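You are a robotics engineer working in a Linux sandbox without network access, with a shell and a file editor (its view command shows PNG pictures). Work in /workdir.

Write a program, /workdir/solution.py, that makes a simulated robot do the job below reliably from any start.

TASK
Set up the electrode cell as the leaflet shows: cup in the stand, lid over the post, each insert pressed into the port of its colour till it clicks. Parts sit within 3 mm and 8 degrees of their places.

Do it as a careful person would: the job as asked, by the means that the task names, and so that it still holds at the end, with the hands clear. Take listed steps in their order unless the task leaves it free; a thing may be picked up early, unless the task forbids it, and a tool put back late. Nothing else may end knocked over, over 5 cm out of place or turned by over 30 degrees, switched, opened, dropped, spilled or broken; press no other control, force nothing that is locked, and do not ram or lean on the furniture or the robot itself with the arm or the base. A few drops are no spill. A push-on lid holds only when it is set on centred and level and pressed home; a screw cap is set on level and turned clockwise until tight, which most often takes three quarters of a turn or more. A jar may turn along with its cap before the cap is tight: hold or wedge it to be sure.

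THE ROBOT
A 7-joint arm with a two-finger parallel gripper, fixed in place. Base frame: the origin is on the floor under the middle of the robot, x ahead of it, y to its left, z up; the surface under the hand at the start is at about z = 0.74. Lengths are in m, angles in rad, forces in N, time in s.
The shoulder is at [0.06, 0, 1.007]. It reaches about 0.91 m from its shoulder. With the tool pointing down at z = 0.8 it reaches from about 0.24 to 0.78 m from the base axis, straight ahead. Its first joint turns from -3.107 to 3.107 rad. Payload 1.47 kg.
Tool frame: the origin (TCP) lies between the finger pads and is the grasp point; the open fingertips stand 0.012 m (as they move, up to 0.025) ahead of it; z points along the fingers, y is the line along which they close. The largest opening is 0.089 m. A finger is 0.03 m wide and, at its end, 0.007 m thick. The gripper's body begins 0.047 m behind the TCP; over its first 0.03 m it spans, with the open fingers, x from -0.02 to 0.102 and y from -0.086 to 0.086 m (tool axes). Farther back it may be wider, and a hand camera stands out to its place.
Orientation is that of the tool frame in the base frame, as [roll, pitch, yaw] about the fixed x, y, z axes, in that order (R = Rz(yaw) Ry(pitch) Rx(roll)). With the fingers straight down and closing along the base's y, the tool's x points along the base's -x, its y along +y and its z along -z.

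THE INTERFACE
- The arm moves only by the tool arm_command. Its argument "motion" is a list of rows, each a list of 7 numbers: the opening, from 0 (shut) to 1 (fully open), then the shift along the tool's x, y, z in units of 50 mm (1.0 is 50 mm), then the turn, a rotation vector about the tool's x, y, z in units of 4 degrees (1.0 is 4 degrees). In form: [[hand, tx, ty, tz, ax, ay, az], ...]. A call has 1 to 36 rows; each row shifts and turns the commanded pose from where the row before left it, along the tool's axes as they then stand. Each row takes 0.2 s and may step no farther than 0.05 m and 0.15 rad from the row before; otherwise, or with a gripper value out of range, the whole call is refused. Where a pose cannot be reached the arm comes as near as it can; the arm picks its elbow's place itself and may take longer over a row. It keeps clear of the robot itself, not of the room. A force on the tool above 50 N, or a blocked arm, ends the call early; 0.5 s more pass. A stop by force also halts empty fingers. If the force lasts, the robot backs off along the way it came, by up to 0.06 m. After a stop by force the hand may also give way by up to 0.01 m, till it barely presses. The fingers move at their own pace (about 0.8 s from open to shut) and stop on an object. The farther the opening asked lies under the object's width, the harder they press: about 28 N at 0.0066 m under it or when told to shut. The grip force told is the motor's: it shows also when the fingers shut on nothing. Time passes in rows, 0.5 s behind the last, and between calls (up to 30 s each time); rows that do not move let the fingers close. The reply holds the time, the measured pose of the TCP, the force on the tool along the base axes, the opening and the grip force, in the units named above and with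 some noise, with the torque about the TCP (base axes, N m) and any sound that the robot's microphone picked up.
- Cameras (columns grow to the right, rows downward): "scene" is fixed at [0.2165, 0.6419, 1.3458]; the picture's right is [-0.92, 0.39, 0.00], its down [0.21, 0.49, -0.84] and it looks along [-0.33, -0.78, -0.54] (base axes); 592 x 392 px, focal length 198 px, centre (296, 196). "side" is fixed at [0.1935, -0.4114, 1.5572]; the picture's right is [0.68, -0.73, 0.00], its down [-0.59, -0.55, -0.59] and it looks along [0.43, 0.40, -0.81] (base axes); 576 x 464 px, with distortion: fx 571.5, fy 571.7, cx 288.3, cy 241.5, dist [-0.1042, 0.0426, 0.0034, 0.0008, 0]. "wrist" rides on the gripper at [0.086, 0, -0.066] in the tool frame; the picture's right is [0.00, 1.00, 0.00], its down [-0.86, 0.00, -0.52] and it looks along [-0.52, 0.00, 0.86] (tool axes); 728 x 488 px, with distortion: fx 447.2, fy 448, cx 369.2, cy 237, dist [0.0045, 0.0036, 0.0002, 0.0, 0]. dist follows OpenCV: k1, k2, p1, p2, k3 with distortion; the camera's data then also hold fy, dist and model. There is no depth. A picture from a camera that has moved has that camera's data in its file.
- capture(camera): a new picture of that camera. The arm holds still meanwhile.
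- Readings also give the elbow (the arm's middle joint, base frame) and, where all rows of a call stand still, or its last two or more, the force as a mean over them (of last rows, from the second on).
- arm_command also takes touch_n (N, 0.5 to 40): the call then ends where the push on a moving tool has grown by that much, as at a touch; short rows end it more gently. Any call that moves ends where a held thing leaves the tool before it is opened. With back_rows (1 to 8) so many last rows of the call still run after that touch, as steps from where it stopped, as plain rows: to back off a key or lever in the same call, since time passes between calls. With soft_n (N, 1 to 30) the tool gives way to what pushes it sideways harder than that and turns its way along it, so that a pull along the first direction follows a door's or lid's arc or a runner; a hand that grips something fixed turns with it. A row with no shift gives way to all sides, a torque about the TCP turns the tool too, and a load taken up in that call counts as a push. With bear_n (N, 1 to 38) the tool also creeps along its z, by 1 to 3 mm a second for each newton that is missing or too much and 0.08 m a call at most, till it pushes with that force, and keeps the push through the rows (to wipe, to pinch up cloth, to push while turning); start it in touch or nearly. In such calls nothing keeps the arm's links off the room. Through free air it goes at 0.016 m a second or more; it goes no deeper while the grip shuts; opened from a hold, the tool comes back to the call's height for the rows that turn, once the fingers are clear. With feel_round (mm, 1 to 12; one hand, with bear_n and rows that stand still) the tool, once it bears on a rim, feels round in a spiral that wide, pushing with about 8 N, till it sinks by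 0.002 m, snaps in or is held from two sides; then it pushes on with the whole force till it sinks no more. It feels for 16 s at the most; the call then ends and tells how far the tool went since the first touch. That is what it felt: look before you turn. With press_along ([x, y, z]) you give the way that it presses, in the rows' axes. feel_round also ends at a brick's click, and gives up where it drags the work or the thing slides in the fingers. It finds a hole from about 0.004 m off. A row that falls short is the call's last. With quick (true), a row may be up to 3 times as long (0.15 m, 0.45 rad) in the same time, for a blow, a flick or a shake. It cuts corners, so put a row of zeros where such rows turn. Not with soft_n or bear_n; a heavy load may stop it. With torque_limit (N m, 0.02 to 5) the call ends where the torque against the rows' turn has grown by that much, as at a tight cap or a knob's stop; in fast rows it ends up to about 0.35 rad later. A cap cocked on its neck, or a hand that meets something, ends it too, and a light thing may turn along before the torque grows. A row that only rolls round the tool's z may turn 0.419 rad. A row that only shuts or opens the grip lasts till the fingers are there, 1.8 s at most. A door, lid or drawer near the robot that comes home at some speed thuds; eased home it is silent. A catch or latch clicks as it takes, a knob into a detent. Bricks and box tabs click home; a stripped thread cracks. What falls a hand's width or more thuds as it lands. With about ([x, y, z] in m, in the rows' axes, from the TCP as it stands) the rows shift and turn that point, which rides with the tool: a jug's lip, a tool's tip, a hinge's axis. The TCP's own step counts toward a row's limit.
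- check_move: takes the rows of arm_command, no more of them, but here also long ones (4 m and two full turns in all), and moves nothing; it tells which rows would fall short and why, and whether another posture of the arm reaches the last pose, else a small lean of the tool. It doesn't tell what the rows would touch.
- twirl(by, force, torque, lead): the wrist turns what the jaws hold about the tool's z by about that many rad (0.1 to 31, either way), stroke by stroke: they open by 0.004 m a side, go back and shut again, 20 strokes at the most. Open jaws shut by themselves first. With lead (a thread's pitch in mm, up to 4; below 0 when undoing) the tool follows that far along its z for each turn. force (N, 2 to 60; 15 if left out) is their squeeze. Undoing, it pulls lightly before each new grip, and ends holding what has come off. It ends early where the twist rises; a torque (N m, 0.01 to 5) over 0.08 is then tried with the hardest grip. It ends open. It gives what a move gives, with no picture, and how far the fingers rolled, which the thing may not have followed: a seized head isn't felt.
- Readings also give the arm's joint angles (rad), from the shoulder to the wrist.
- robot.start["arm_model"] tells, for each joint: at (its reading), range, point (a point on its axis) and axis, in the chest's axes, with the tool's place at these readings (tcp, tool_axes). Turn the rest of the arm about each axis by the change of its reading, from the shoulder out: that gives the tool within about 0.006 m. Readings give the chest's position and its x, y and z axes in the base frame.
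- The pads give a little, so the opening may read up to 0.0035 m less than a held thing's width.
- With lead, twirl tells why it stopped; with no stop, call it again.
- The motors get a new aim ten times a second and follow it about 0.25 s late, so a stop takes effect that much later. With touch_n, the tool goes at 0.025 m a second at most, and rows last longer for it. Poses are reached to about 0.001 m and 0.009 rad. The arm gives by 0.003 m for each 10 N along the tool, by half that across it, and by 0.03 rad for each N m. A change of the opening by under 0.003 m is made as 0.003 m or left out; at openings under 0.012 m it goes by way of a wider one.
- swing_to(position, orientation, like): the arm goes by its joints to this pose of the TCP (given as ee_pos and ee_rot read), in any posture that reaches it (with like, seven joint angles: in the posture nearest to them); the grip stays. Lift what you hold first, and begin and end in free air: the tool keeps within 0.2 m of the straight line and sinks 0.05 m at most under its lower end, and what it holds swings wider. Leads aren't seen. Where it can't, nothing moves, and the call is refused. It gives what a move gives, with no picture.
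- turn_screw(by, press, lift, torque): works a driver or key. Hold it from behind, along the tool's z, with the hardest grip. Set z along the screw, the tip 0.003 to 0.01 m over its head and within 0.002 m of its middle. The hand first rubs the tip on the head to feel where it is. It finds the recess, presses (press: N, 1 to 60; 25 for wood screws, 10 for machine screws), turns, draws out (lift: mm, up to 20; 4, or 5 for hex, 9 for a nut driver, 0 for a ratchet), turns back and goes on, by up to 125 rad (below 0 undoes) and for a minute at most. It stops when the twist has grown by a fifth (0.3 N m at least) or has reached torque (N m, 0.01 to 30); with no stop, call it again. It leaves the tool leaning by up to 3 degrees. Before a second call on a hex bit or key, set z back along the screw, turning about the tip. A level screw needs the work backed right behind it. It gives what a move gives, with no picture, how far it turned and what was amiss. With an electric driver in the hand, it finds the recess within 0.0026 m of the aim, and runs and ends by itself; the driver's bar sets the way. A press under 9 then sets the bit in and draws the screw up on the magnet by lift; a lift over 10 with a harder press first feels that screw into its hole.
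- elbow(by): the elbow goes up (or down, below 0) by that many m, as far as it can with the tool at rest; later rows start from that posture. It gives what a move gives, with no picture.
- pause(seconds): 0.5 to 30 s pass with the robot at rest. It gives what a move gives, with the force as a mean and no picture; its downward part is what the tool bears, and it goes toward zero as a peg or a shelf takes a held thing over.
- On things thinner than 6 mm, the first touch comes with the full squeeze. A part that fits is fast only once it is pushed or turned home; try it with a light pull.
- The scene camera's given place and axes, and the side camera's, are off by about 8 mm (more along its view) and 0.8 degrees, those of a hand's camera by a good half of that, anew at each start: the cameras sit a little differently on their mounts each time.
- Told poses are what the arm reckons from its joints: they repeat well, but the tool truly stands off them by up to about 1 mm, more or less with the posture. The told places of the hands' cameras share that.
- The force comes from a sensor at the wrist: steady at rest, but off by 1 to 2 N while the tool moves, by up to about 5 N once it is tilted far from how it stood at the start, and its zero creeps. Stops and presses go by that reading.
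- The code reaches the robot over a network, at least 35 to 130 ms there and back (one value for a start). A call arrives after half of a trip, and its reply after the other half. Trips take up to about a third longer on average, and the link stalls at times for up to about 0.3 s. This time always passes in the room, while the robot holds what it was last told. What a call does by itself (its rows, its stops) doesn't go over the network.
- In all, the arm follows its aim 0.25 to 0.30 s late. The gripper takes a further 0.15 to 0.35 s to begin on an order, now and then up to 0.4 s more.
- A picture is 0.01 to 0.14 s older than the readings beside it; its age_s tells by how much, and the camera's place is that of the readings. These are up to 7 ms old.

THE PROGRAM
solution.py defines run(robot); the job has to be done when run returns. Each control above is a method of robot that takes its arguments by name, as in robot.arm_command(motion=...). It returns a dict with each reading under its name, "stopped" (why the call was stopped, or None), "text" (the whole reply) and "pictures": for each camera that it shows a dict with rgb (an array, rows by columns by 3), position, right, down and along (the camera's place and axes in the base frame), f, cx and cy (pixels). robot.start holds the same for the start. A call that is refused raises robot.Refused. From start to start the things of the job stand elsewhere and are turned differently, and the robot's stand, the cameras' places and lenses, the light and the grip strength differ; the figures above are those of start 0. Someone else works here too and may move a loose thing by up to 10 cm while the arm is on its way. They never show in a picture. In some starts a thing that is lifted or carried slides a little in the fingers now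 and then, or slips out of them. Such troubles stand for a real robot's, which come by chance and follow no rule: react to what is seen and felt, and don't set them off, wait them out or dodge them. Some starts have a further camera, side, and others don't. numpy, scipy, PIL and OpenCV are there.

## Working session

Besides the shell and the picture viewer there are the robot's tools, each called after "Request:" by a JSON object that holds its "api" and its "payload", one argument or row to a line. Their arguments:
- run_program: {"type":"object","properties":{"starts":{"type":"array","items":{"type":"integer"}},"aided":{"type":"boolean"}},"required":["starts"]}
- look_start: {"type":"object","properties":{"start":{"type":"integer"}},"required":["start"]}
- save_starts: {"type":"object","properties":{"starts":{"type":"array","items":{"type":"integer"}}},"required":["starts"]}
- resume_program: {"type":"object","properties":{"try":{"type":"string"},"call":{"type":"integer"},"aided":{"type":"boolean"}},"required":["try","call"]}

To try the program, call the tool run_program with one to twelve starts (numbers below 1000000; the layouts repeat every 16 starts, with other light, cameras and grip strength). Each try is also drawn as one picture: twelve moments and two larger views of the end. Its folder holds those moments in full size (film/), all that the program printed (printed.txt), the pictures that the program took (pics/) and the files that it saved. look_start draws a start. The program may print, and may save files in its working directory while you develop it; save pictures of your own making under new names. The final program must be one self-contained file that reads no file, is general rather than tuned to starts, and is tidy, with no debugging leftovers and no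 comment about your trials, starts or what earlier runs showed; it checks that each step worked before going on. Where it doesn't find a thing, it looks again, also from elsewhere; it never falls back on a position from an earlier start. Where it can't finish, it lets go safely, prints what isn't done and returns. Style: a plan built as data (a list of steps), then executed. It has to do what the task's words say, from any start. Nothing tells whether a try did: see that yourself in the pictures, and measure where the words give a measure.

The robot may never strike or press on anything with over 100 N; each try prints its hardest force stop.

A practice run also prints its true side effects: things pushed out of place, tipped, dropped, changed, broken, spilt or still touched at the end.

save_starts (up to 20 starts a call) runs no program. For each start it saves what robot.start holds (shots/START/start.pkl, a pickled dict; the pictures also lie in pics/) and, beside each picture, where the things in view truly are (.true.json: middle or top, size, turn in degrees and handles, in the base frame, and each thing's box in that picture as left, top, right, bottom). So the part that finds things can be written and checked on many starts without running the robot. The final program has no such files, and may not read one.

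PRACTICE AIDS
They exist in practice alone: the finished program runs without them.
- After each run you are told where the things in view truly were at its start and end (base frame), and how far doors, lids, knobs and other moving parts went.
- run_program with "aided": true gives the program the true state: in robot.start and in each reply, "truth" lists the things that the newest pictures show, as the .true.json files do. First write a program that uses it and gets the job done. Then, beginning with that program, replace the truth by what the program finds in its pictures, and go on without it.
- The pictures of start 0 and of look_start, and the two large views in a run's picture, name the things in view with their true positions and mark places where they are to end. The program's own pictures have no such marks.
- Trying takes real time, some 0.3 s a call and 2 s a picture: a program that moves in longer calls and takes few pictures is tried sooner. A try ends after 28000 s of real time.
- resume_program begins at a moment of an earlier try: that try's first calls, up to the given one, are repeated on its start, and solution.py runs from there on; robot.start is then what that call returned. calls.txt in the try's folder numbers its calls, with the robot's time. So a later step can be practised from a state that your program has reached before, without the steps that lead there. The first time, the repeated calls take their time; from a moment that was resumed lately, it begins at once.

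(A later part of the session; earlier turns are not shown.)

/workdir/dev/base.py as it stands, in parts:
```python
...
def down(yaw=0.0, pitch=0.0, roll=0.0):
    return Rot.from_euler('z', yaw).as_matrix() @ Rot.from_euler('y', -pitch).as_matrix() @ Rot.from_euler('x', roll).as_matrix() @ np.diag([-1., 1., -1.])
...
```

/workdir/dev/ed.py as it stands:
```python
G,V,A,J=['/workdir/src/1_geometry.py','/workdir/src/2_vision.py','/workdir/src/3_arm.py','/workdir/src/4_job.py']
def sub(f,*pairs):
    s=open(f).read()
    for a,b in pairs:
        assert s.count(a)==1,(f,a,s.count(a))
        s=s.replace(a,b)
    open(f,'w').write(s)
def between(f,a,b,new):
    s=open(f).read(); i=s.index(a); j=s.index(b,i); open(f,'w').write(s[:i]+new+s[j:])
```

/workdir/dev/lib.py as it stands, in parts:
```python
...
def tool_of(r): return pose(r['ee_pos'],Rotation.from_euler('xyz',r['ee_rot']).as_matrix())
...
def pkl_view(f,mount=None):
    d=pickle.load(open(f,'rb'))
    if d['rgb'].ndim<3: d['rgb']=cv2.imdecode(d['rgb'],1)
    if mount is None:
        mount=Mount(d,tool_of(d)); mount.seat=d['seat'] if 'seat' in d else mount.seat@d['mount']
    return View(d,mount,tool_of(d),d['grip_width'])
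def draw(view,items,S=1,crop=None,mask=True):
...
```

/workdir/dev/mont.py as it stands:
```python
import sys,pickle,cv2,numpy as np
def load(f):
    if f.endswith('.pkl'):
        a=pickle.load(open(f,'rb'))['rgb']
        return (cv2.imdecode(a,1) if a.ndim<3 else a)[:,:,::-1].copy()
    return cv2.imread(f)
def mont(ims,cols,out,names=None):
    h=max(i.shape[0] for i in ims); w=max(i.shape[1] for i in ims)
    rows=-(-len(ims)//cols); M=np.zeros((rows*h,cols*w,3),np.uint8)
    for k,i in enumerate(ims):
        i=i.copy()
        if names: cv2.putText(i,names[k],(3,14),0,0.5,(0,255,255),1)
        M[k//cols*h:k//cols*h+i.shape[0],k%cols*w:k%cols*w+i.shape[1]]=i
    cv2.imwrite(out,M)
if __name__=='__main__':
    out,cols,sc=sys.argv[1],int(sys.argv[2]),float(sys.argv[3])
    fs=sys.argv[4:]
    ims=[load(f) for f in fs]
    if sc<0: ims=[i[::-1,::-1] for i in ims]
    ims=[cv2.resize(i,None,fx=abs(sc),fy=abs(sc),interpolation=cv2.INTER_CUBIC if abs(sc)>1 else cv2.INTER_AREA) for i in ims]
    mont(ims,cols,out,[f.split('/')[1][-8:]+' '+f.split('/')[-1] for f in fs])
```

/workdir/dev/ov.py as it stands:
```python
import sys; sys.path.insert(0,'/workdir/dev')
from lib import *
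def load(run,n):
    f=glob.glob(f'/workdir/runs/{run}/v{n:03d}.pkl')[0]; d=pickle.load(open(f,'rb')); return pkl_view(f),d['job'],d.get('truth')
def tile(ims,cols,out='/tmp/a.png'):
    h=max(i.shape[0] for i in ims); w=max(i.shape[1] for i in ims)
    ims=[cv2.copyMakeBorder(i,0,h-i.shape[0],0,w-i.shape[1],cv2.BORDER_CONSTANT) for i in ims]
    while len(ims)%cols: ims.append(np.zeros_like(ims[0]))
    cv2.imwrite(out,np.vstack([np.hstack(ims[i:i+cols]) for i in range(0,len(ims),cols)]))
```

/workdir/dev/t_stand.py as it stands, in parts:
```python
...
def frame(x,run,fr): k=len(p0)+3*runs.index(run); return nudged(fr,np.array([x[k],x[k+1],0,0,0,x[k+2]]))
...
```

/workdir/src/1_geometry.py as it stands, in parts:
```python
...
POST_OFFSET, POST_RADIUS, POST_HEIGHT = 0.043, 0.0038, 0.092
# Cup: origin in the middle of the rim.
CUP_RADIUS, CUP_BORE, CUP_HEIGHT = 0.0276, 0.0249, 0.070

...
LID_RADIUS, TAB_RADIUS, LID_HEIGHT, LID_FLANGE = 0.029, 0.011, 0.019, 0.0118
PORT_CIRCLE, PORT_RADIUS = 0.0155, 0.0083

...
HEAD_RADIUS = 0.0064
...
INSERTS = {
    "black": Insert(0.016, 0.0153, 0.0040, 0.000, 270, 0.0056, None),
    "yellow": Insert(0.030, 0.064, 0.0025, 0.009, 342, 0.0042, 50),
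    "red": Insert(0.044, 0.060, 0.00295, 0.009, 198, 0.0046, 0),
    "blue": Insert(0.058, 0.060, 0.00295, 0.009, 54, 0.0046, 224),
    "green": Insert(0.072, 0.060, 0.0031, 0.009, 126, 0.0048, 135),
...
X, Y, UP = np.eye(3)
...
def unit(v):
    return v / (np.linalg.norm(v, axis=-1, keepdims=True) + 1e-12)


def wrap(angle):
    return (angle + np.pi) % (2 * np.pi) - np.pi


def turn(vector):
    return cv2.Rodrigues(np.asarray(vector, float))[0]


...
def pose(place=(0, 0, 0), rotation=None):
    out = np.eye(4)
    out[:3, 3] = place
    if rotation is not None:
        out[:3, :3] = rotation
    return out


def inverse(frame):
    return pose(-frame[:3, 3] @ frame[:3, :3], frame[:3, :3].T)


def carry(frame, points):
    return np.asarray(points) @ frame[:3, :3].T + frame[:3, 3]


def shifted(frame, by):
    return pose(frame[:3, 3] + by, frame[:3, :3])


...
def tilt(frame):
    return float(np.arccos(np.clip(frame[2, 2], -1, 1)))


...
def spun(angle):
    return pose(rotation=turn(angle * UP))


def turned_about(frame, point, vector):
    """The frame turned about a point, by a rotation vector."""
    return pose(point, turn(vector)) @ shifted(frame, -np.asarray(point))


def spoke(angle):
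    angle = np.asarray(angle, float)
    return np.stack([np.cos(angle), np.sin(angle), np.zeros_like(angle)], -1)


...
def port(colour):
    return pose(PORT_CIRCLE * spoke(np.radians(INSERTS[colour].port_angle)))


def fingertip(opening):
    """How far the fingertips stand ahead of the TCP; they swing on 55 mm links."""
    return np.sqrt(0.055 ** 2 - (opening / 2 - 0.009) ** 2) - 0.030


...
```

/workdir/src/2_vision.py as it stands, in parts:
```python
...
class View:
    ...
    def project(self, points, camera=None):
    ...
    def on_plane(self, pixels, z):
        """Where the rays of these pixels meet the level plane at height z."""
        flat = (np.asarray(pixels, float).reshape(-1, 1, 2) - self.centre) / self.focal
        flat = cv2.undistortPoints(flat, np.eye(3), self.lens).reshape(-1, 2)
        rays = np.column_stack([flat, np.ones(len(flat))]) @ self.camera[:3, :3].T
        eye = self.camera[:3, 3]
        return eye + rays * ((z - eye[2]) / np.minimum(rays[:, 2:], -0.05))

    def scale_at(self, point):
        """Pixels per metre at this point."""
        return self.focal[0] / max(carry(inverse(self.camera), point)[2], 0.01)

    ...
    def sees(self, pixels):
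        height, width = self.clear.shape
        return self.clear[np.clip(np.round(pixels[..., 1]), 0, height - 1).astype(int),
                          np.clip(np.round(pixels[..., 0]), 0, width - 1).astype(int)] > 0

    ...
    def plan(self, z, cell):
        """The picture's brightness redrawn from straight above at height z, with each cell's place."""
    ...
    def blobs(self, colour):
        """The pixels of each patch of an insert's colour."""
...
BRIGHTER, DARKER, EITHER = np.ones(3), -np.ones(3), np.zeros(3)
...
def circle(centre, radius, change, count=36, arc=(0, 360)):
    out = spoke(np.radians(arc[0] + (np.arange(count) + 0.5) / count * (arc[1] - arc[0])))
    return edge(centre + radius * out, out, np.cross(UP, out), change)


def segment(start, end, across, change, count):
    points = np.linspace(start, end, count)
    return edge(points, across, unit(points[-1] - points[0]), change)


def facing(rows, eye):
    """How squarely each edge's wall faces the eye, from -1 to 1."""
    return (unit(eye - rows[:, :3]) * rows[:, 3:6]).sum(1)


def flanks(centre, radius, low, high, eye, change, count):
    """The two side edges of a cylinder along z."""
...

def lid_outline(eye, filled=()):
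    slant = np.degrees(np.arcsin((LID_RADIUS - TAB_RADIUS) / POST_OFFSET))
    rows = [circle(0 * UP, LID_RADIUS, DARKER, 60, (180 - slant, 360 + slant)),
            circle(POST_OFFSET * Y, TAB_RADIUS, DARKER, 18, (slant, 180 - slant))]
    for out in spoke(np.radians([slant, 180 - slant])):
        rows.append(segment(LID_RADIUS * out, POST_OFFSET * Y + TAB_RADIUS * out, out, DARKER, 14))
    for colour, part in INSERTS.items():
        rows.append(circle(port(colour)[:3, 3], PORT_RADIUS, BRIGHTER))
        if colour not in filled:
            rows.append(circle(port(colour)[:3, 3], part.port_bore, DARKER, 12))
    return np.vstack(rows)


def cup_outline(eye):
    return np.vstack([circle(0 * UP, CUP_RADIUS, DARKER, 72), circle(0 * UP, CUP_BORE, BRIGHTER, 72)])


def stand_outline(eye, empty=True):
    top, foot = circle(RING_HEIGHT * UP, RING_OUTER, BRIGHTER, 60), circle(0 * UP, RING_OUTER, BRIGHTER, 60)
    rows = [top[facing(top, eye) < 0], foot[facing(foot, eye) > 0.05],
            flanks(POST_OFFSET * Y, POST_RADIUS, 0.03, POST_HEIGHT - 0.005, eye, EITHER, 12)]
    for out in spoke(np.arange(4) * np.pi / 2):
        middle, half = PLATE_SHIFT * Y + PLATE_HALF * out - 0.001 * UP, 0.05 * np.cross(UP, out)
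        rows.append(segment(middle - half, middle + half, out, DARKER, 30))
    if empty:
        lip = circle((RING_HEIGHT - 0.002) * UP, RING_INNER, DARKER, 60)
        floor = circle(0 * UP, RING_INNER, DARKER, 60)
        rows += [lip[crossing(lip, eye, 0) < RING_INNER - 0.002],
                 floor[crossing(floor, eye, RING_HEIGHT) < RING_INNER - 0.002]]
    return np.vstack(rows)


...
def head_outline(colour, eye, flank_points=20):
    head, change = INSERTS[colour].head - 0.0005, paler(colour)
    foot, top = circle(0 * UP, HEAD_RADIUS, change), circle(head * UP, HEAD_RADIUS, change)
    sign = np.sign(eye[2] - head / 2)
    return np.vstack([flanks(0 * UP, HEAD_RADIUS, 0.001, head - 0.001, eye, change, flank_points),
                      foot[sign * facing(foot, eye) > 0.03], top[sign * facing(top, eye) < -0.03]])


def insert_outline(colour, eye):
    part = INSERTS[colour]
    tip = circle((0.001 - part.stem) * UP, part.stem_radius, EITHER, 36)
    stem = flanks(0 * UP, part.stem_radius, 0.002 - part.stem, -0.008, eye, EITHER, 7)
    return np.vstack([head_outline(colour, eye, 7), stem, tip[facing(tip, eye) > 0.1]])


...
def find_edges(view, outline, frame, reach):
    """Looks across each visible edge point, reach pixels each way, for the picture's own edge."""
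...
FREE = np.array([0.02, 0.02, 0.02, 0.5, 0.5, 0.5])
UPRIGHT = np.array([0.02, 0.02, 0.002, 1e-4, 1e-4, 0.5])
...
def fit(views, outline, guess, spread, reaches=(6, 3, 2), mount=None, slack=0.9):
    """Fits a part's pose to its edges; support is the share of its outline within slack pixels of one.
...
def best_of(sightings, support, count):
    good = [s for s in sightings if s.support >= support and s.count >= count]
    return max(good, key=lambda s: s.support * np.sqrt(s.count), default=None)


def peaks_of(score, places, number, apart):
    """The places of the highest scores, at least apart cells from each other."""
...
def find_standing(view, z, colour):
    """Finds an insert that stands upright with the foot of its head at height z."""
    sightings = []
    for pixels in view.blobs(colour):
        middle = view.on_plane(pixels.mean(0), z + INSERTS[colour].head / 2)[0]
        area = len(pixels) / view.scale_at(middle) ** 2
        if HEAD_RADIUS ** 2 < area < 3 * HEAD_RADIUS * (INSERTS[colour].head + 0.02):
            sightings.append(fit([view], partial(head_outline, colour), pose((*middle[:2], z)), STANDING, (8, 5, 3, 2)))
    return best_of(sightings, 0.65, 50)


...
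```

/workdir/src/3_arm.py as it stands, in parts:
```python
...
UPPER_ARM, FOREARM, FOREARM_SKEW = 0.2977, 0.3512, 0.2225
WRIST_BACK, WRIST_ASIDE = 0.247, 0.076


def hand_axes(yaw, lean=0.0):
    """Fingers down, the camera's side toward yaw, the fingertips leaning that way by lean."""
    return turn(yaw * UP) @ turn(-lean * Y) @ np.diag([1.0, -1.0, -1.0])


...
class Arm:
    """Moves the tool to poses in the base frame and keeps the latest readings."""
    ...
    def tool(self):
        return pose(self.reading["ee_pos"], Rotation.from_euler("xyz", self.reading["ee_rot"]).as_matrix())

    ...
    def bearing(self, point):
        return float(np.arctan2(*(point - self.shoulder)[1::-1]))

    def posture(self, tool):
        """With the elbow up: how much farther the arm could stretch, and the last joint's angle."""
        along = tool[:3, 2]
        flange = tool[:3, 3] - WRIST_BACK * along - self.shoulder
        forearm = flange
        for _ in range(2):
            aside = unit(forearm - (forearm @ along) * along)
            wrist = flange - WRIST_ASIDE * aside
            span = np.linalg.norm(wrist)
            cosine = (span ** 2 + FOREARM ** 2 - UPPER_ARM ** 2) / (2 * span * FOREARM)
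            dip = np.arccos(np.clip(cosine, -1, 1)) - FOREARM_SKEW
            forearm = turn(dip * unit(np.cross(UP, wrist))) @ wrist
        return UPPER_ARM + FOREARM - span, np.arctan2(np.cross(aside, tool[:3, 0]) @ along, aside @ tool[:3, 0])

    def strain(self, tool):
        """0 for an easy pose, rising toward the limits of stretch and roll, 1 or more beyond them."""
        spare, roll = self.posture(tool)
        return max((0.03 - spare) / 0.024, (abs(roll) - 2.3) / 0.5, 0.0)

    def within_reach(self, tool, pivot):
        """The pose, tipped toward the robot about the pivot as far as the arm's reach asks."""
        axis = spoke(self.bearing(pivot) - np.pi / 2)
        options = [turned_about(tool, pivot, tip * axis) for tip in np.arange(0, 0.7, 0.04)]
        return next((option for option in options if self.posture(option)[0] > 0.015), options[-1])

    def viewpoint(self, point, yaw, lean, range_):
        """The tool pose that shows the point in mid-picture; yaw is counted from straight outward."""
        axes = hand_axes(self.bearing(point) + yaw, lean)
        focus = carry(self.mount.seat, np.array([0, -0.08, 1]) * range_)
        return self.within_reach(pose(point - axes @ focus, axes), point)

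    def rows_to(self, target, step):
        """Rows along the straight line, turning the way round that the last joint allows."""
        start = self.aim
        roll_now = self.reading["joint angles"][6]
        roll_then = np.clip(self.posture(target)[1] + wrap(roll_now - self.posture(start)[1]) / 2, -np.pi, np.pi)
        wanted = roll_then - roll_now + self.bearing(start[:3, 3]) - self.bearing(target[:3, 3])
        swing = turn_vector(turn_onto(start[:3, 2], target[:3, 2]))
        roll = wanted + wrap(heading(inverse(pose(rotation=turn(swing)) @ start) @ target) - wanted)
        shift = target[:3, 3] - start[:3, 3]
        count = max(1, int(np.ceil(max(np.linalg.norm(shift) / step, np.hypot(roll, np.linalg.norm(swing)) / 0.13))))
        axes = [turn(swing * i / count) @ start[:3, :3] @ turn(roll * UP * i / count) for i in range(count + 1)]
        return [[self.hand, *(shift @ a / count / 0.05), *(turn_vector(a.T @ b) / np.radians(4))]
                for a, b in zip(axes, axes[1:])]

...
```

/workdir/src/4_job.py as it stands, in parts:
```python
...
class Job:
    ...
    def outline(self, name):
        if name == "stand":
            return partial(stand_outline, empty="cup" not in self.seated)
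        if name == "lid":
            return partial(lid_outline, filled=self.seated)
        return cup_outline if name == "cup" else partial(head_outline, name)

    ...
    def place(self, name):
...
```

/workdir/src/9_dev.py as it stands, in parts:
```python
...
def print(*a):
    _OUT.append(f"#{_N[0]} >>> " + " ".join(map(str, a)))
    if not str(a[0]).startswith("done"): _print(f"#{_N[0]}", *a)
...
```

View /tmp/a.png

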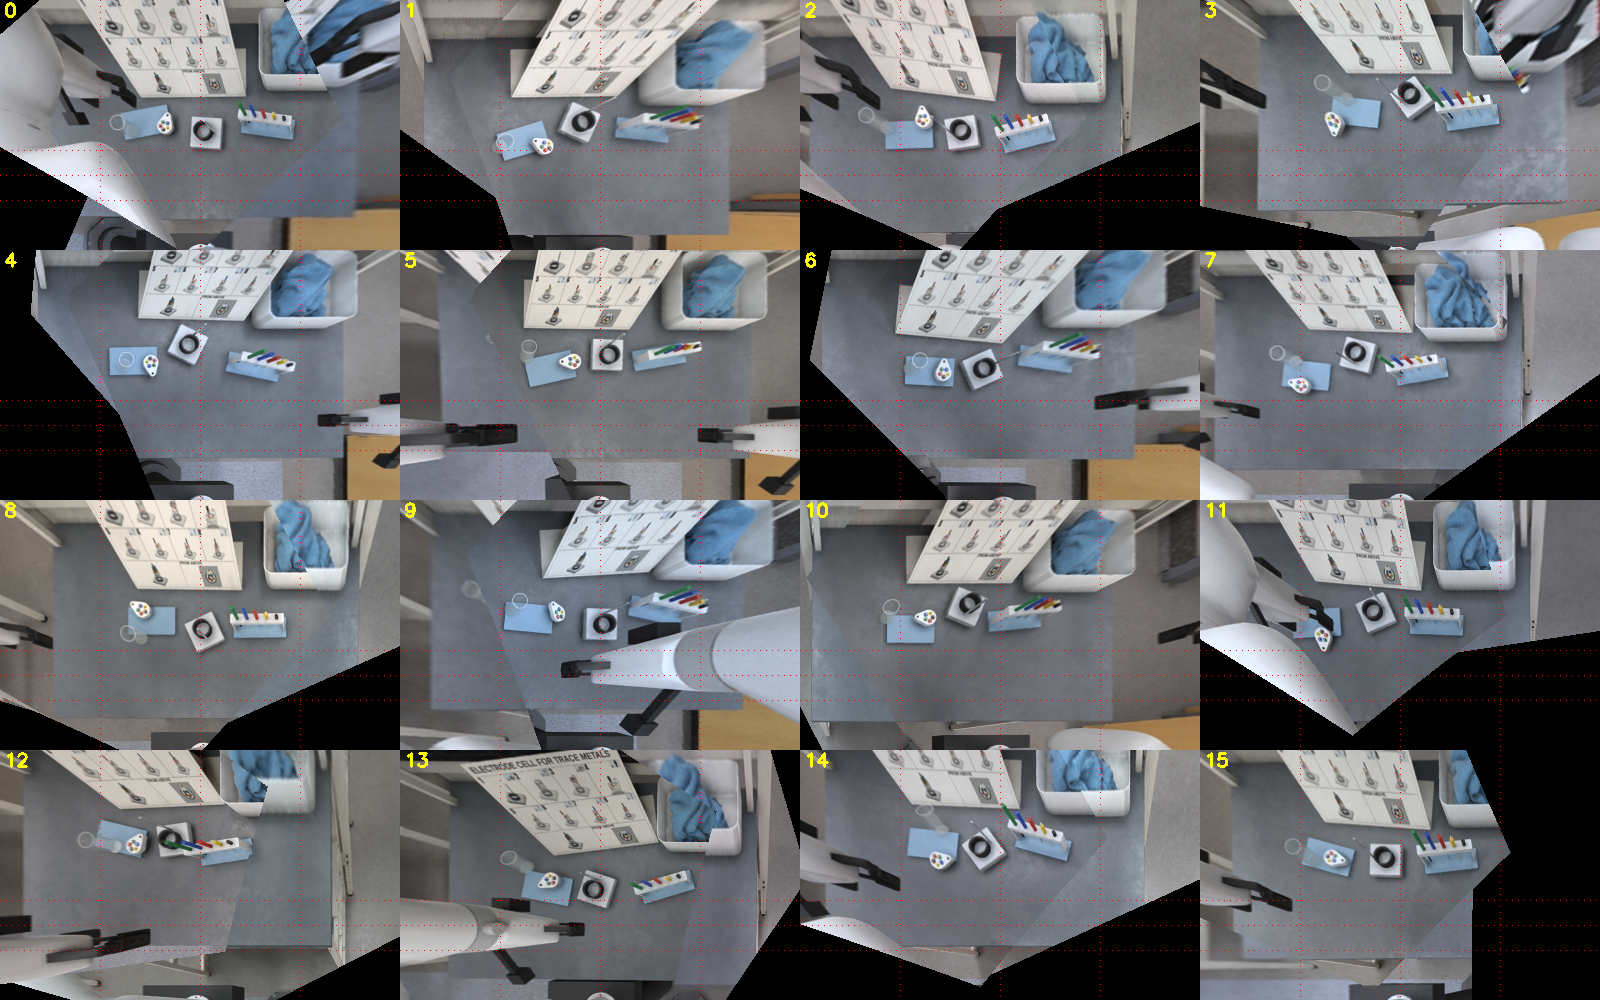

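```bash
cd /workdir; export OMP_NUM_THREADS=1; PYTHONPATH=dev python3 - <<'E'
from ed import *
between(A,'    def posture(self, tool):','    def rows_to(self','''    def posture(self, tool):
        """With the elbow up: how much farther the arm could stretch, the last joint's angle, and
        the least angle between hand and forearm while the hand leans over from straight down."""
        along = tool[:3, 2]
        flange = tool[:3, 3] - WRIST_BACK * along - self.shoulder
        forearm = flange
        for _ in range(2):
            aside = unit(forearm - (forearm @ along) * along)
            wrist = flange - WRIST_ASIDE * aside
            span = np.linalg.norm(wrist)
            cosine = (span ** 2 + FOREARM ** 2 - UPPER_ARM ** 2) / (2 * span * FOREARM)
            dip = np.arccos(np.clip(cosine, -1, 1)) - FOREARM_SKEW
            forearm = turn(dip * unit(np.cross(UP, wrist))) @ wrist
        roll = np.arctan2(np.cross(aside, tool[:3, 0]) @ along, aside @ tool[:3, 0])
        bend = np.arccos((unit(np.linspace(-UP, along, 6)) @ unit(forearm)).max())
        return Posture(UPPER_ARM + FOREARM - span, roll, bend)

    def strain(self, tool):
        """0 for an easy pose, rising toward the limits of stretch, roll and bend, 1 or more beyond them."""
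        spare, roll, bend = self.posture(tool)
        return max((0.03 - spare) / 0.024, (abs(roll) - 2.3) / 0.5, (0.45 - bend) / 0.2, 0.0)

    def within_reach(self, tool, pivot):
        """The pose, tipped about the pivot as little as the arm's reach and the wrist's bend ask."""
        axis = spoke(self.bearing(pivot) - np.pi / 2)
        for tip in sorted(np.arange(-12, 18) * 0.04, key=abs):
            option = turned_about(tool, pivot, tip * axis)
            spare, _, bend = self.posture(option)
            if spare > 0.015 and bend > 0.3:
                return option
        return tool

    def viewpoint(self, point, yaw, lean, range_):
        """The tool pose that shows the point in mid-picture; yaw is counted from straight outward."""
        axes = hand_axes(self.bearing(point) + yaw, lean)
        focus = carry(self.mount.seat, np.array([0, -0.08, 1]) * range_)
        return self.within_reach(pose(point - axes @ focus, axes), point)

''')
sub(A,('WRIST_BACK, WRIST_ASIDE = 0.247, 0.076\n','WRIST_BACK, WRIST_ASIDE = 0.247, 0.076\nPosture = namedtuple("Posture", "spare roll bend")\n'),
('self.posture(target)[1] + wrap(roll_now - self.posture(start)[1])','self.posture(target).roll + wrap(roll_now - self.posture(start).roll)'))
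sub(V,('''foot[sign * facing(foot, eye) > 0.03], top[sign * facing(top, eye) < -0.03]])''','''foot[sign * facing(foot, eye) > 0.03], top[sign * facing(top, eye) < 0]])'''))
E
cat > /tmp/t.py <<'E'
import sys; sys.path.insert(0,'/workdir/dev')
from ov import *
np.set_printoptions(precision=2,suppress=True,linewidth=200)
class R: start=pickle.load(open('/workdir/shots/12/start.pkl','rb'))
arm=Arm(R); E=[]; J0=[]
for f in sorted(glob.glob('/workdir/runs/0[01][8901]*/log.pkl')):
    L=pickle.load(open(f,'rb')); J0.append(L[0][2]['joint angles'])
    for n,k,r in L[2::3]:
        if n=='arm_command':
            p=arm.posture(tool_of(r)); q=r['joint angles']; E.append((p.bend,q[5],q[4],p.roll,q[6]))
E=np.array(E); print(len(E)); print('bend-j6',np.percentile(E[:,0]-E[:,1],[0,1,10,50,90,99,100])); print('bend',np.percentile(E[:,0],[0,.1,1,10,50]),'j6',np.percentile(E[:,1],[0,.1,1,10,50]),'j5',np.percentile(abs(E[:,2]),[50,90,99,100]))
print(E[np.argsort(E[:,1])[:12]].T)
J0=np.array(J0); print(J0.min(0),J0.max(0))
# lid underside
v,j,_=load('007_start3',73)
im=draw(v,[],3,(450,50,690,260),mask=False); cv2.imwrite('/tmp/a.png',im)
E
python3 /tmp/t.py
```

```text
3902
bend-j6 [-0.13 -0.01  0.25  0.43  0.44  0.45  2.92]
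bend [0.16 0.17 0.27 1.24 1.53] j6 [-1.66 -0.3  -0.09  0.83  1.15] j5 [0.22 0.76 1.1  2.94]
[[ 1.26  1.31  0.16  0.17  0.16  0.2   0.22  0.18  0.23  0.19  0.2   0.25]
 [-1.66 -1.24 -0.36 -0.36 -0.29 -0.29 -0.28 -0.26 -0.26 -0.26 -0.25 -0.23]
 [-1.74 -2.56  0.98 -1.02 -0.45 -1.02 -1.18 -0.19  1.31 -0.25  0.55  1.38]
 [ 0.7   0.01  0.02 -0.04 -0.04  0.   -0.03  0.01 -0.01 -0.02  0.01  0.01]
 [ 3.06  2.79 -0.89  0.95  0.38  0.94  1.08  0.16 -1.24  0.22 -0.49 -1.28]]
[-1.03 -0.59 -1.18  1.69 -0.29  1.18 -3.01] [1.34 0.03 0.42 2.35 0.14 1.53 2.79]
```

View /tmp/a.png

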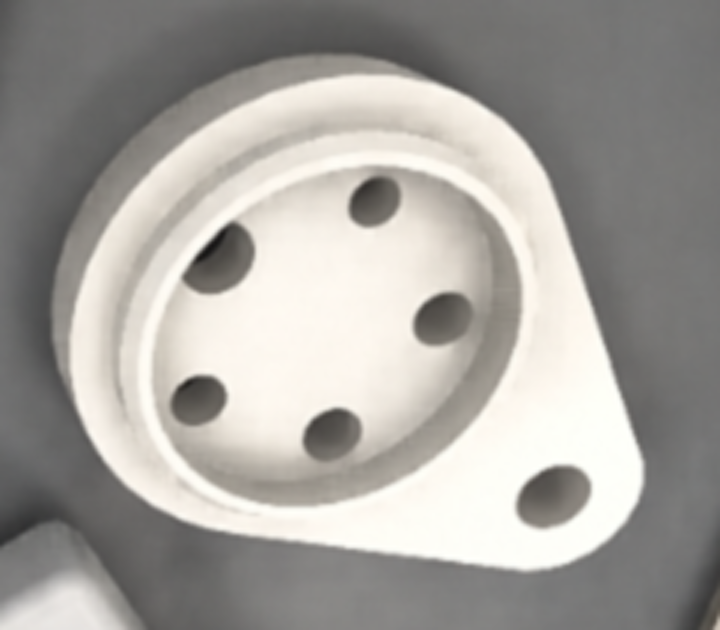

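```bash
cd /workdir; export OMP_NUM_THREADS=1; cat > /tmp/t.py <<'E'
import sys; sys.path.insert(0,'/workdir/dev')
import lib
from ov import *
np.set_printoptions(precision=2,suppress=True,linewidth=200)
class R: start=pickle.load(open('/workdir/shots/12/start.pkl','rb'))
arm=Arm(R); D=[]
for f in sorted(glob.glob('/workdir/runs/0[01][890]*/log.pkl')):
    L=pickle.load(open(f,'rb')); D+=[r for n,k,r in L[2::3] if n=='arm_command']
for sk in (0.2225,-0.2225):
    lib.FOREARM_SKEW=sk; E=[]
    for r in D:
        t=tool_of(r); p=arm.posture(t); q=r['joint angles']; E.append((p.bend-q[5],wrap(p.roll-q[6]),abs(q[4]),q[5],p.bend))
    E=np.array(E); P=[0,1,10,50,90,99,100]; side=(E[:,2]>.4)&(E[:,3]>.4)
    print(sk,'bend',np.percentile(E[:,0],P),'roll',np.percentile(E[E[:,3]>.4,1],P),'side',np.percentile(abs(E[side,1]),P), 'n bend<.3',(E[:,4]<.3).sum())
# underside dims
v,j,_=load('007_start3',76); v2,_,_=load('007_start3',73); v3,_,_=load('007_start3',78)
def under(eye,zh=-LID_FLANGE,rh=.0035):
    slant = np.degrees(np.arcsin((LID_RADIUS - TAB_RADIUS) / POST_OFFSET)); z=-LID_FLANGE*UP
    rows = [circle(z, LID_RADIUS, DARKER, 60, (180 - slant, 360 + slant)), circle(POST_OFFSET * Y+z, TAB_RADIUS, DARKER, 18, (slant, 180 - slant))]
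    for out in spoke(np.radians([slant, 180 - slant])): rows.append(segment(LID_RADIUS * out+z, POST_OFFSET * Y + TAB_RADIUS * out+z, out, DARKER, 14))
    return np.vstack(rows)
c=v2.on_plane(np.array([450+330/3,50+315/3]),.752)[0]; t=v2.on_plane(np.array([450+553/3,50+496/3]),.752)[0]
y=unit(t-c); f=pose(c-LID_FLANGE*UP,np.column_stack([np.cross(y,-UP),y,-UP]))
s=fit([v2],under,f,UPRIGHT,(8,5,3,2)); print(s.frame[:3,3]*1000,s.support); f=s.frame
def best(centre,zs,rs,ch):
    out=[]
    for z in zs:
        for r in rs:
            o=lambda e:circle(centre+z*UP,r,ch,24); p,q,n,ok=find_edges(v2,o,f,2); e=((v2.project(carry(f,p))-q)*n).sum(1); out.append(((np.exp(-e**2/.5)*ok).mean(),z*1e3,r*1e3))
    return np.round(max(out),2)
for cc in INSERTS: print(cc,best(port(cc)[:3,3],-np.arange(.009,.014,.0003),np.arange(.0025,.006,.0001),BRIGHTER))
print('post',best(POST_OFFSET*Y,-np.arange(.009,.014,.0003),np.arange(.0025,.006,.0001),BRIGHTER))
print('plug in',best(0*Y,-np.arange(.016,.021,.0003),np.arange(.020,.025,.0001),BRIGHTER),'out',best(0*Y,-np.arange(.016,.021,.0003),np.arange(.020,.026,.0001),DARKER))
E
python3 /tmp/t.py
```

```text
0.2225 bend [-0.08 -0.01  0.26  0.43  0.44  0.45  0.53] roll [-0.43 -0.18 -0.05  0.11  0.4   0.64  0.93] side [0.05 0.15 0.22 0.37 0.6  0.66 0.93] n bend<.3 33
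-0.2225 bend [-0.52 -0.45 -0.18 -0.01  0.    0.16  0.48] roll [-0.61 -0.17 -0.04  0.11  0.4   0.65  1.2 ] side [0.01 0.03 0.19 0.37 0.6  0.82 1.2 ] n bend<.3 34
[746.32  53.04 739.37] 1.0
black [  0.64 -11.7    4.4 ]
yellow [  0.97 -11.7    2.9 ]
red [  0.98 -11.7    3.4 ]
blue [  0.93 -11.7    3.4 ]
green [  0.95 -11.7    3.6 ]
post [  0.94 -11.7    4.6 ]
plug in [  0.96 -18.7   20.9 ] out [  0.7 -18.7  22.5]
```

```bash
cd /workdir; export OMP_NUM_THREADS=1; cat > /tmp/t.py <<'E'
import sys; sys.path.insert(0,'/workdir/dev')
from ov import *
ims=[]
for f in sorted(glob.glob('/workdir/runs/011_start32/v*.pkl'))[14:]:
    v=pkl_view(f); p=v.project(np.array([.655,.054,.768])).astype(int)
    if 70<p[0]<658 and 70<p[1]<418: ims.append(draw(v,[],2.5,(p[0]-70,p[1]-70,p[0]+70,p[1]+70),mask=False)); print(f[-8:],p)
tile(ims[:8],4)
E
python3 /tmp/t.py; cat dev/t_calsim.py | head -40
```

```text
v053.pkl [470 179]
v071.pkl [374 103]
v074.pkl [466 189]
v078.pkl [652 322]
v081.pkl [385 208]
v084.pkl [106 280]
import sys; sys.path.insert(0,'/workdir/dev')
from lib import *
import copy
d=pickle.load(open('shots/0/start.pkl','rb'))
class R: start=d
arm=Arm(R); v0=arm.first_view
rng=np.random.default_rng(0)
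pts=lid_outline(UP)[::6,:3]
def mk(tool):
    v=copy.copy(v0); v.told=tool@arm.camera_seat; return v
def trial(S,p):
    lid=pose(p,turn(rng.uniform(0,6)*UP)); views=[];pix=[]
    for yaw,lean,rg,dx,dy in S:
        y=arm.bearing(p)+yaw
        t=arm.viewpoint(p+dx*spoke(y)+dy*spoke(y+np.pi/2),y,lean,rg)
        true=nudged(t,rng.normal(0,1,6)*np.array([.0003]*3+[.001]*3))
        views.append(mk(t)); pix.append(mk(true).project(carry(lid,pts))+rng.normal(0,.15,(len(pts),2)))
    def mis(x): return np.concatenate([(v.project(carry(nudged(lid,x[:6]),pts),v.told@nudged(np.eye(4),x[6:]))-q).ravel() for v,q in zip(views,pix)])
    x=robust_solve(mis,np.zeros(12),np.concatenate([FREE,[.008]*3+[.015]*3]),1.0,5)
    err=nudged(np.eye(4),x[6:]); E=arm.camera_seat@err@inverse(arm.camera_seat)
    return np.r_[np.degrees(turn_vector(E[:3,:3])),(carry(E,[0,0,0.02])-[0,0,.02])*1e3,(carry(E,[0,0,.12])-[0,0,.12])*1e3],[q.mean(0).round() for q in pix]
sets={
'a':[(0,.6,.3,0,.13),(0,.6,.3,0,-.13),(1.0,0,.19,0,0),(2.2,-.35,.22,0,0),(0,.7,.19,0,0),(-1.0,0,.19,0,0),(-2.2,-.35,.22,0,0)],
'b':[(0,.5,.3,0,.13),(0,.5,.3,0,-.13),(1.3,.6,.19,0,0),(2.2,-.3,.22,0,0),(0,0,.19,0,0),(-1.3,.6,.19,0,0),(-2.2,-.3,.22,0,0)],
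'c':[(0,.3,.3,0,.13),(1.2,.5,.21,0,0),(2.2,-.2,.22,0,0),(0,.7,.2,0,0),(0,0,.2,0,0),(-2.2,-.2,.22,0,0),(-1.2,.5,.21,0,0),(0,.3,.3,0,-.13)],
'd':[(0,.3,.3,0,.13),(1.2,.6,.21,0,0),(2.2,-.3,.22,0,0),(2.2,.3,.22,0,0),(0,.7,.2,0,0),(0,-.1,.2,0,0),(-2.2,-.3,.22,0,0),(-2.2,.3,.22,0,0),(-1.2,.6,.21,0,0),(0,.3,.3,0,-.13)],
}
np.set_printoptions(precision=2,suppress=True,linewidth=200)
for k,S in sets.items():
    r=[trial(S,np.array([.6,.2,.767])) for _ in range(40)]
    print(k,np.sqrt((np.array([a for a,_ in r])**2).mean(0))); print('   ',np.array(r[0][1]).astype(int).tolist())
```

View /tmp/a.png

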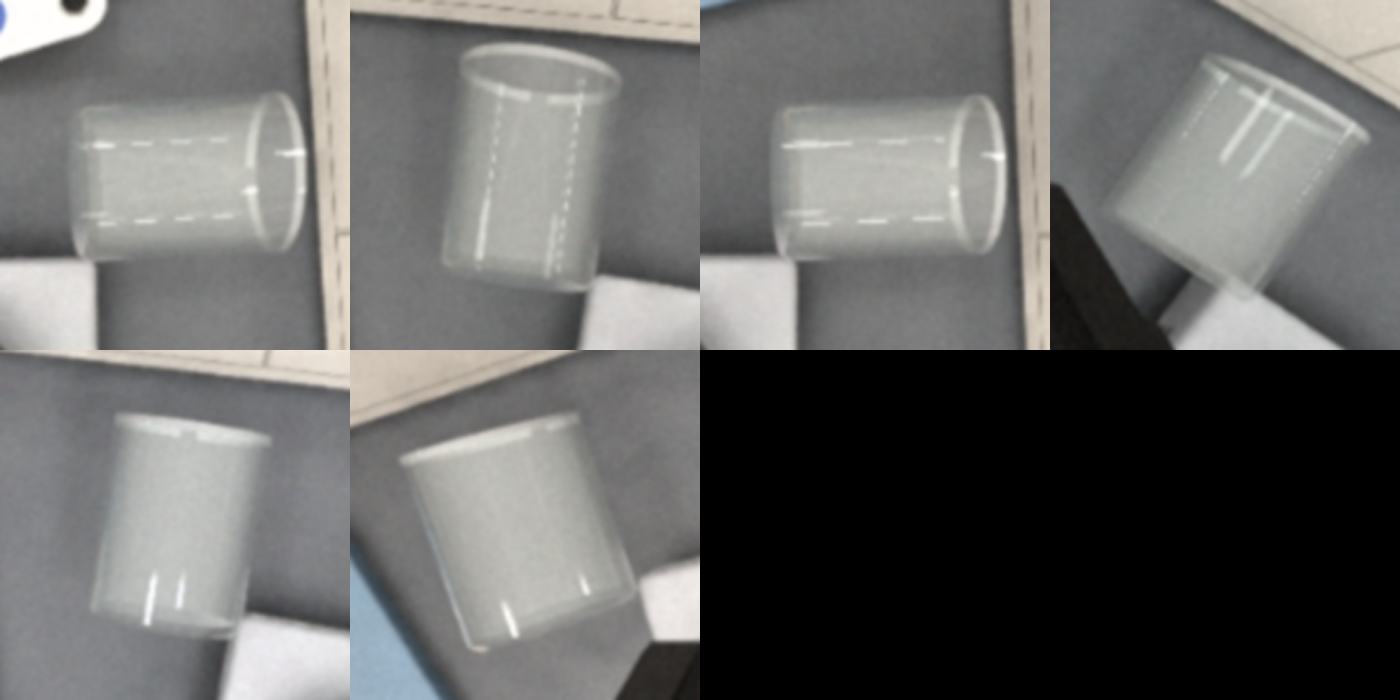

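```bash
cd /workdir; export OMP_NUM_THREADS=1; cp -r src old/src_before_recovery; PYTHONPATH=dev python3 - <<'E'
from ed import *
sub(A,('- FOREARM_SKEW','+ FOREARM_SKEW'),('(0.45 - bend) / 0.2','(0.35 - bend) / 0.2'))
sub(G,('PORT_CIRCLE, PORT_RADIUS = 0.0155, 0.0083','PORT_CIRCLE, PORT_RADIUS, POST_HOLE = 0.0155, 0.0083, 0.0046'),
('''def fingertip(opening):''','''def lying(name):
    """The pose of a fallen part over the level z = 0: on its side, top toward x, or the lid on its top."""
    if name == "lid":
        return pose(rotation=np.column_stack([-Y, -X, -UP]))
    return pose((CUP_RADIUS if name == "cup" else HEAD_RADIUS) * UP, turn(np.pi / 2 * Y))


def has_fallen(frame):
    return tilt(frame) > 0.8


def fingertip(opening):'''))
between(V,'def lid_outline(eye, filled=()):','def stand_outline(','''def lid_outline(eye, filled=()):
    slant = np.degrees(np.arcsin((LID_RADIUS - TAB_RADIUS) / POST_OFFSET))
    face = -LID_FLANGE * UP * (eye[2] < 0)
    tab = face + POST_OFFSET * Y
    rows = [circle(face, LID_RADIUS, DARKER, 60, (180 - slant, 360 + slant)),
            circle(tab, TAB_RADIUS, DARKER, 18, (slant, 180 - slant))]
    for out in spoke(np.radians([slant, 180 - slant])):
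        rows.append(segment(face + LID_RADIUS * out, tab + TAB_RADIUS * out, out, DARKER, 14))
    if eye[2] < 0:
        rows += [circle(face + port(colour)[:3, 3], part.stem_radius + 0.0005, BRIGHTER, 16)
                 for colour, part in INSERTS.items()]
        return np.vstack(rows + [circle(tab, POST_HOLE, BRIGHTER, 16)])
    for colour, part in INSERTS.items():
        rows.append(circle(port(colour)[:3, 3], PORT_RADIUS, BRIGHTER))
        if colour not in filled:
            rows.append(circle(port(colour)[:3, 3], part.port_bore, DARKER, 12))
    return np.vstack(rows)


def cup_outline(eye):
    return np.vstack([circle(0 * UP, CUP_RADIUS, DARKER, 72), circle(0 * UP, CUP_BORE, BRIGHTER, 72)])


def lying_cup_outline(eye):
    rim, base = circle(0 * UP, CUP_RADIUS, DARKER, 40), circle(-CUP_HEIGHT * UP, CUP_WALL, EITHER, 40)
    bore = circle(-0.002 * UP * (eye[2] < 0), CUP_BORE, BRIGHTER, 40)
    return np.vstack([rim, bore, base[facing(base, eye) * (eye[2] + CUP_HEIGHT) > 0],
                      flanks(0 * UP, CUP_WALL, 0.004 - CUP_HEIGHT, -0.006, eye, DARKER, 24)])


''')
sub(G,('CUP_RADIUS, CUP_BORE, CUP_HEIGHT = 0.0276, 0.0249, 0.070','CUP_RADIUS, CUP_WALL, CUP_BORE, CUP_HEIGHT = 0.0276, 0.0268, 0.0249, 0.070'))
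sub(V,('''    return np.vstack([head_outline(colour, eye, 7), stem, tip[facing(tip, eye) > 0.1]])
''','''    return np.vstack([head_outline(colour, eye, 7), stem, tip[facing(tip, eye) * (eye[2] + part.stem) > 0]])
'''),
('SLID = ','LYING = np.array([0.006, 0.02, 0.02, 0.5, 0.1, 1e-4])\nSLID = '),
('''    return best_of(sightings, 0.65, 50)
''','''    return best_of(sightings, 0.75, 30)


def find_lying(view, floor, colour):
    """Finds an insert that lies on its side, about at the height floor."""
    part, sightings = INSERTS[colour], []
    for pixels in view.blobs(colour):
        places = view.on_plane(pixels, floor + HEAD_RADIUS)
        middle = places.mean(0)
        area = len(pixels) / view.scale_at(middle) ** 2
        if not 0.8 * HEAD_RADIUS * part.head < area < 4 * HEAD_RADIUS * (part.head + 0.012):
            continue
        along = np.linalg.svd(places - middle, full_matrices=False)[2][0]
        for way in (along, -along):
            top = middle + way * np.percentile((places - middle) @ way, 99)
            spot = pose((*(top - part.head * way)[:2], floor), turn(np.arctan2(way[1], way[0]) * UP))
            sightings.append(fit([view], partial(insert_outline, colour), spot @ lying(colour), LYING, (7, 5, 3, 2)))
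    return best_of(sightings, 0.7, 45)


def find_toppled(view, floor, name, outline):
    """Finds the cup on its side or the lid on its top, by the edges of its outline as seen from above."""
    cell, half = 0.002, 45
    grey, seen, places = view.plan(floor + (CUP_RADIUS if name == "cup" else LID_FLANGE), cell)
    slope = np.dstack(np.gradient(cv2.GaussianBlur(grey, (0, 0), 1))[::-1])
    slope *= (seen / (np.linalg.norm(slope, axis=2) + 5))[..., None]
    spots, scores = [spun(angle) for angle in np.arange(36) * np.pi / 18], []
    for spot in spots:
        frame = spot @ lying(name)
        rows = outline(carry(inverse(frame), UP))
        cells = np.round(carry(frame, rows[:, :3])[:, :2] / cell).astype(int) + half
        kernel = np.zeros((2 * half + 1, 2 * half + 1, 2), np.float32)
        np.add.at(kernel, (cells[:, 1], cells[:, 0]), (rows[:, 3:6] @ frame[:2, :3].T) * rows[:, 9:10])
        scores.append(sum(cv2.filter2D(slope[..., i], -1, kernel[..., i]) for i in range(2)))
    sightings = []
    for *place, best in peaks_of(np.max(scores, axis=0), np.dstack([places, np.argmax(scores, axis=0)]), 4, 12):
        guess = shifted(spots[int(best)], (*place[:2], floor))
        guesses = [guess]
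        if name == "cup":
            guesses = [guess @ pose(along * X) @ spin for along in (-0.01, 0, 0.01)
                       for spin in (spun(0), pose(-CUP_HEIGHT * X) @ spun(np.pi))]
        sightings += [fit([view], outline, guess @ lying(name), LYING if name == "cup" else FREE, (7, 5, 3, 2))
                      for guess in guesses]
    return best_of([s for s in sightings if abs(s.frame[2, 3] - lying(name)[2, 3] - floor) < 0.03], FALLEN_MIN[name], 90)
'''))
open(V,'a').write('FALLEN_MIN = {"cup": 0.3, "lid": 0.3}\n')
E
cat > dev/t_fallen.py <<'E'
from ov import *
T={'011_start32':dict(cup=(.655,.054),lid=(.525,.089)),'007_start3':dict(lid=(.746,.053)),'011_start38':dict(lid=(.591,-.102)),
'011_start34':dict(black=(.651,.113),blue=(.343,.335),green=(.468,.028)),'011_start35':dict(black=(.804,-.23),yellow=(.786,-.216),blue=(.541,-.122)),
'011_start36':dict(yellow=(.748,-.072),red=(.571,-.082),blue=(.703,-.045),green=(.807,.243))}
which=sys.argv[1].split(',')
for run,things in T.items():
    fs=sorted(glob.glob(f'/workdir/runs/{run}/v*.pkl')); fs=fs[-9:] if '007' not in run else fs[21:28]
    if '38' in run: fs=fs[-3:]
    for name in which:
        out=[]
        for f in fs:
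            v=pkl_view(f); t=time.time()
            s=find_lying(v,.74,name) if name in INSERTS else find_toppled(v,.74,name,lying_cup_outline if name=='cup' else lid_outline)
            vis=name in things and v.sees(v.project(np.array([*things[name],.75])))
            mid=None if s is None else carry(s.frame,(-.035 if name=='cup' else (INSERTS[name].head+INSERTS[name].pin-INSERTS[name].stem)/2 if name in INSERTS else 0)*UP)
            ok=s is not None and name in things and np.linalg.norm(mid[:2]-things[name])<.02
            if s is None: out.append('-' if not vis else 'MISS')
            else: out.append(f"{s.support:.2f}"+(f"/h{np.degrees(np.arctan2(*s.frame[1::-1,1 if name=='lid' else 2])):.0f}z{s.frame[2,3]*1e3-740:.0f}" if ok else 'F'+'!'*int(vis)))
        print(run[-7:],name,' '.join(out),f'{time.time()-t:.1f}s')
E
cd dev; python3 t_fallen.py cup,lid,black,yellow,red,blue,green
```

```text
start32 cup 0.32F! - - - 0.59/h-1z32 0.77/h-1z34 0.69/h-0z24 0.46F! 0.41F! 0.6s
start32 lid 0.85F! 0.47F! 0.46F! - 0.98/h-14z3 0.96/h-14z2 0.93/h-14z2 0.99/h-14z4 0.32F 0.4s
start32 black - - - - - - - - - 0.1s
start32 yellow - - - - - - - - - 0.0s
start32 red - - - - - - - - - 0.0s
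start32 blue - - - - - - - - - 0.0s
start32 green - - - - - - - - - 0.0s
_start3 cup 0.34F 0.35F 0.45F 0.38F 0.35F 0.40F 0.49F 0.5s
_start3 lid 0.97/h-33z-1 0.99/h-33z-1 0.99/h-32z0 1.00/h-33z-1 0.85/h-32z-0 1.00/h-33z1 0.93/h-33z-1 0.3s
_start3 black - - - - - - - 0.1s
_start3 yellow - - - - - - - 0.0s
_start3 red - - - - - - - 0.0s
_start3 blue - - - - - - - 0.0s
_start3 green - - - - - - - 0.0s
start38 cup 0.39F 0.52F 0.48F 0.6s
start38 lid 0.47F 0.97/h-11z4 0.98/h-11z5 0.4s
start38 black - - - 0.2s
start38 yellow - - - 0.0s
start38 red - - - 0.0s
start38 blue - - - 0.0s
start38 green - - - 0.0s
start34 cup 0.41F 0.43F - 0.44F - 0.38F 0.39F 0.43F 0.59F 0.8s
start34 lid - - - - - 0.32F 0.35F 0.41F - 0.5s
start34 black MISS - - - MISS MISS 0.70F! MISS 0.79/h-164z9 0.2s
start34 yellow - - - - - - - - - 0.0s
start34 red - - - - - - - - - 0.0s
start34 blue - - - - 0.96/h-83z5 - 0.96/h-82z7 - - 0.0s
start34 green MISS - - - - 0.98/h126z7 - 0.85/h127z17 MISS 0.0s
start35 cup 0.44F 0.44F - 0.42F - 0.44F 0.36F 0.35F 0.60F 0.7s
start35 lid - 0.30F - 0.33F - - - 0.34F 0.37F 0.5s
start35 black 0.88/h16z13 MISS MISS 0.74/h18z18 0.83/h16z10 0.89/h15z11 - MISS 0.81/h18z8 0.1s
start35 yellow 0.98/h58z-2 MISS MISS 0.85/h62z-6 0.96/h58z2 0.96/h58z4 - 0.95/h65z-10 0.89/h61z10 0.0s
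start35 red - - - - - - - - - 0.0s
start35 blue 0.90/h65z-8 - - 0.93/h64z3 0.98/h64z1 0.96/h65z-6 - - 0.87/h64z6 0.0s
start35 green - - - - - - - - - 0.0s
start36 cup 0.49F 0.33F 0.47F 0.48F 0.46F 0.36F 0.36F 0.45F 0.48F 0.6s
start36 lid - - - - - - 0.40F - 0.39F 0.8s
start36 black - - - - - - - - - 0.2s
start36 yellow 0.74/h-122z8 - 0.98/h-121z7 0.97/h-121z7 0.76/h-120z6 - - 0.83/h-124z12 0.93/h-120z-5 0.1s
start36 red MISS 0.74/h173z8 MISS MISS - 0.71/h172z5 - MISS MISS 0.0s
start36 blue 0.87/h-94z4 - - MISS 0.88/h-94z4 - - 0.88/h-94z3 0.99/h-95z7 0.0s
start36 green MISS - - - 0.96/h-120z-11 - 0.95/h-116z13 MISS - 0.0s
```

```bash
cd /workdir; export OMP_NUM_THREADS=1; cat > /tmp/t.py <<'E'
import sys; sys.path.insert(0,'/workdir/dev')
from ov import *
import lib
ims=[]
def crop(v,p,items,S=2.5,r=75):
    p=np.clip(v.project(np.array(p)).astype(int),r,(728-r,488-r)); return draw(v,items,S,(p[0]-r,p[1]-r,p[0]+r,p[1]+r),mask=False)
fs=sorted(glob.glob('/workdir/runs/011_start32/v*.pkl'))[-9:]
for k in (4,5,7,8):
    v=pkl_view(fs[k]); g=pose((.69,.054,.74))@lying('cup'); s=fit([v],lying_cup_outline,g,LYING,(7,5,3,2)); print(s.support,s.frame[:3,3]); ims.append(crop(v,(.655,.054,.768),[(lying_cup_outline,s.frame)]))
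fs=sorted(glob.glob('/workdir/runs/011_start36/v*.pkl'))[-9:]
old=lib.best_of; lib.best_of=lambda s,a,b:old(s,0,b)
for k in (1,2,7):
    v=pkl_view(fs[k]); s=find_lying(v,.74,'red'); print(s and (s.support,s.frame[:3,3])); ims.append(crop(v,(.571,-.082,.747),[(partial(insert_outline,'red'),s.frame)] if s else []))
fs=sorted(glob.glob('/workdir/runs/011_start34/v*.pkl'))[-9:]
v=pkl_view(fs[7]); s=find_lying(v,.74,'black'); print(s and (s.support,s.frame[:3,3])); ims.append(crop(v,(.651,.113,.747),[(partial(insert_outline,'black'),s.frame)] if s else [],5,37))
tile(ims,4)
E
python3 /tmp/t.py
```

```text
0.6013513513513513 [0.68948908 0.05312705 0.77249801]
0.7583892617449665 [0.6894755  0.05260897 0.77366727]
0.4897959183673469 [0.68896068 0.05089783 0.76088933]
0.5510204081632653 [0.68817642 0.0516787  0.7714396 ]
(0.7439024390243902, array([ 0.56780048, -0.08024186,  0.7482082 ]))
(0.5679012345679012, array([ 0.56343013, -0.08046223,  0.74537972]))
(0.6463414634146342, array([ 0.56704493, -0.0823007 ,  0.74674929]))
(0.6049382716049383, array([0.75746332, 0.34132895, 0.74880275]))
```

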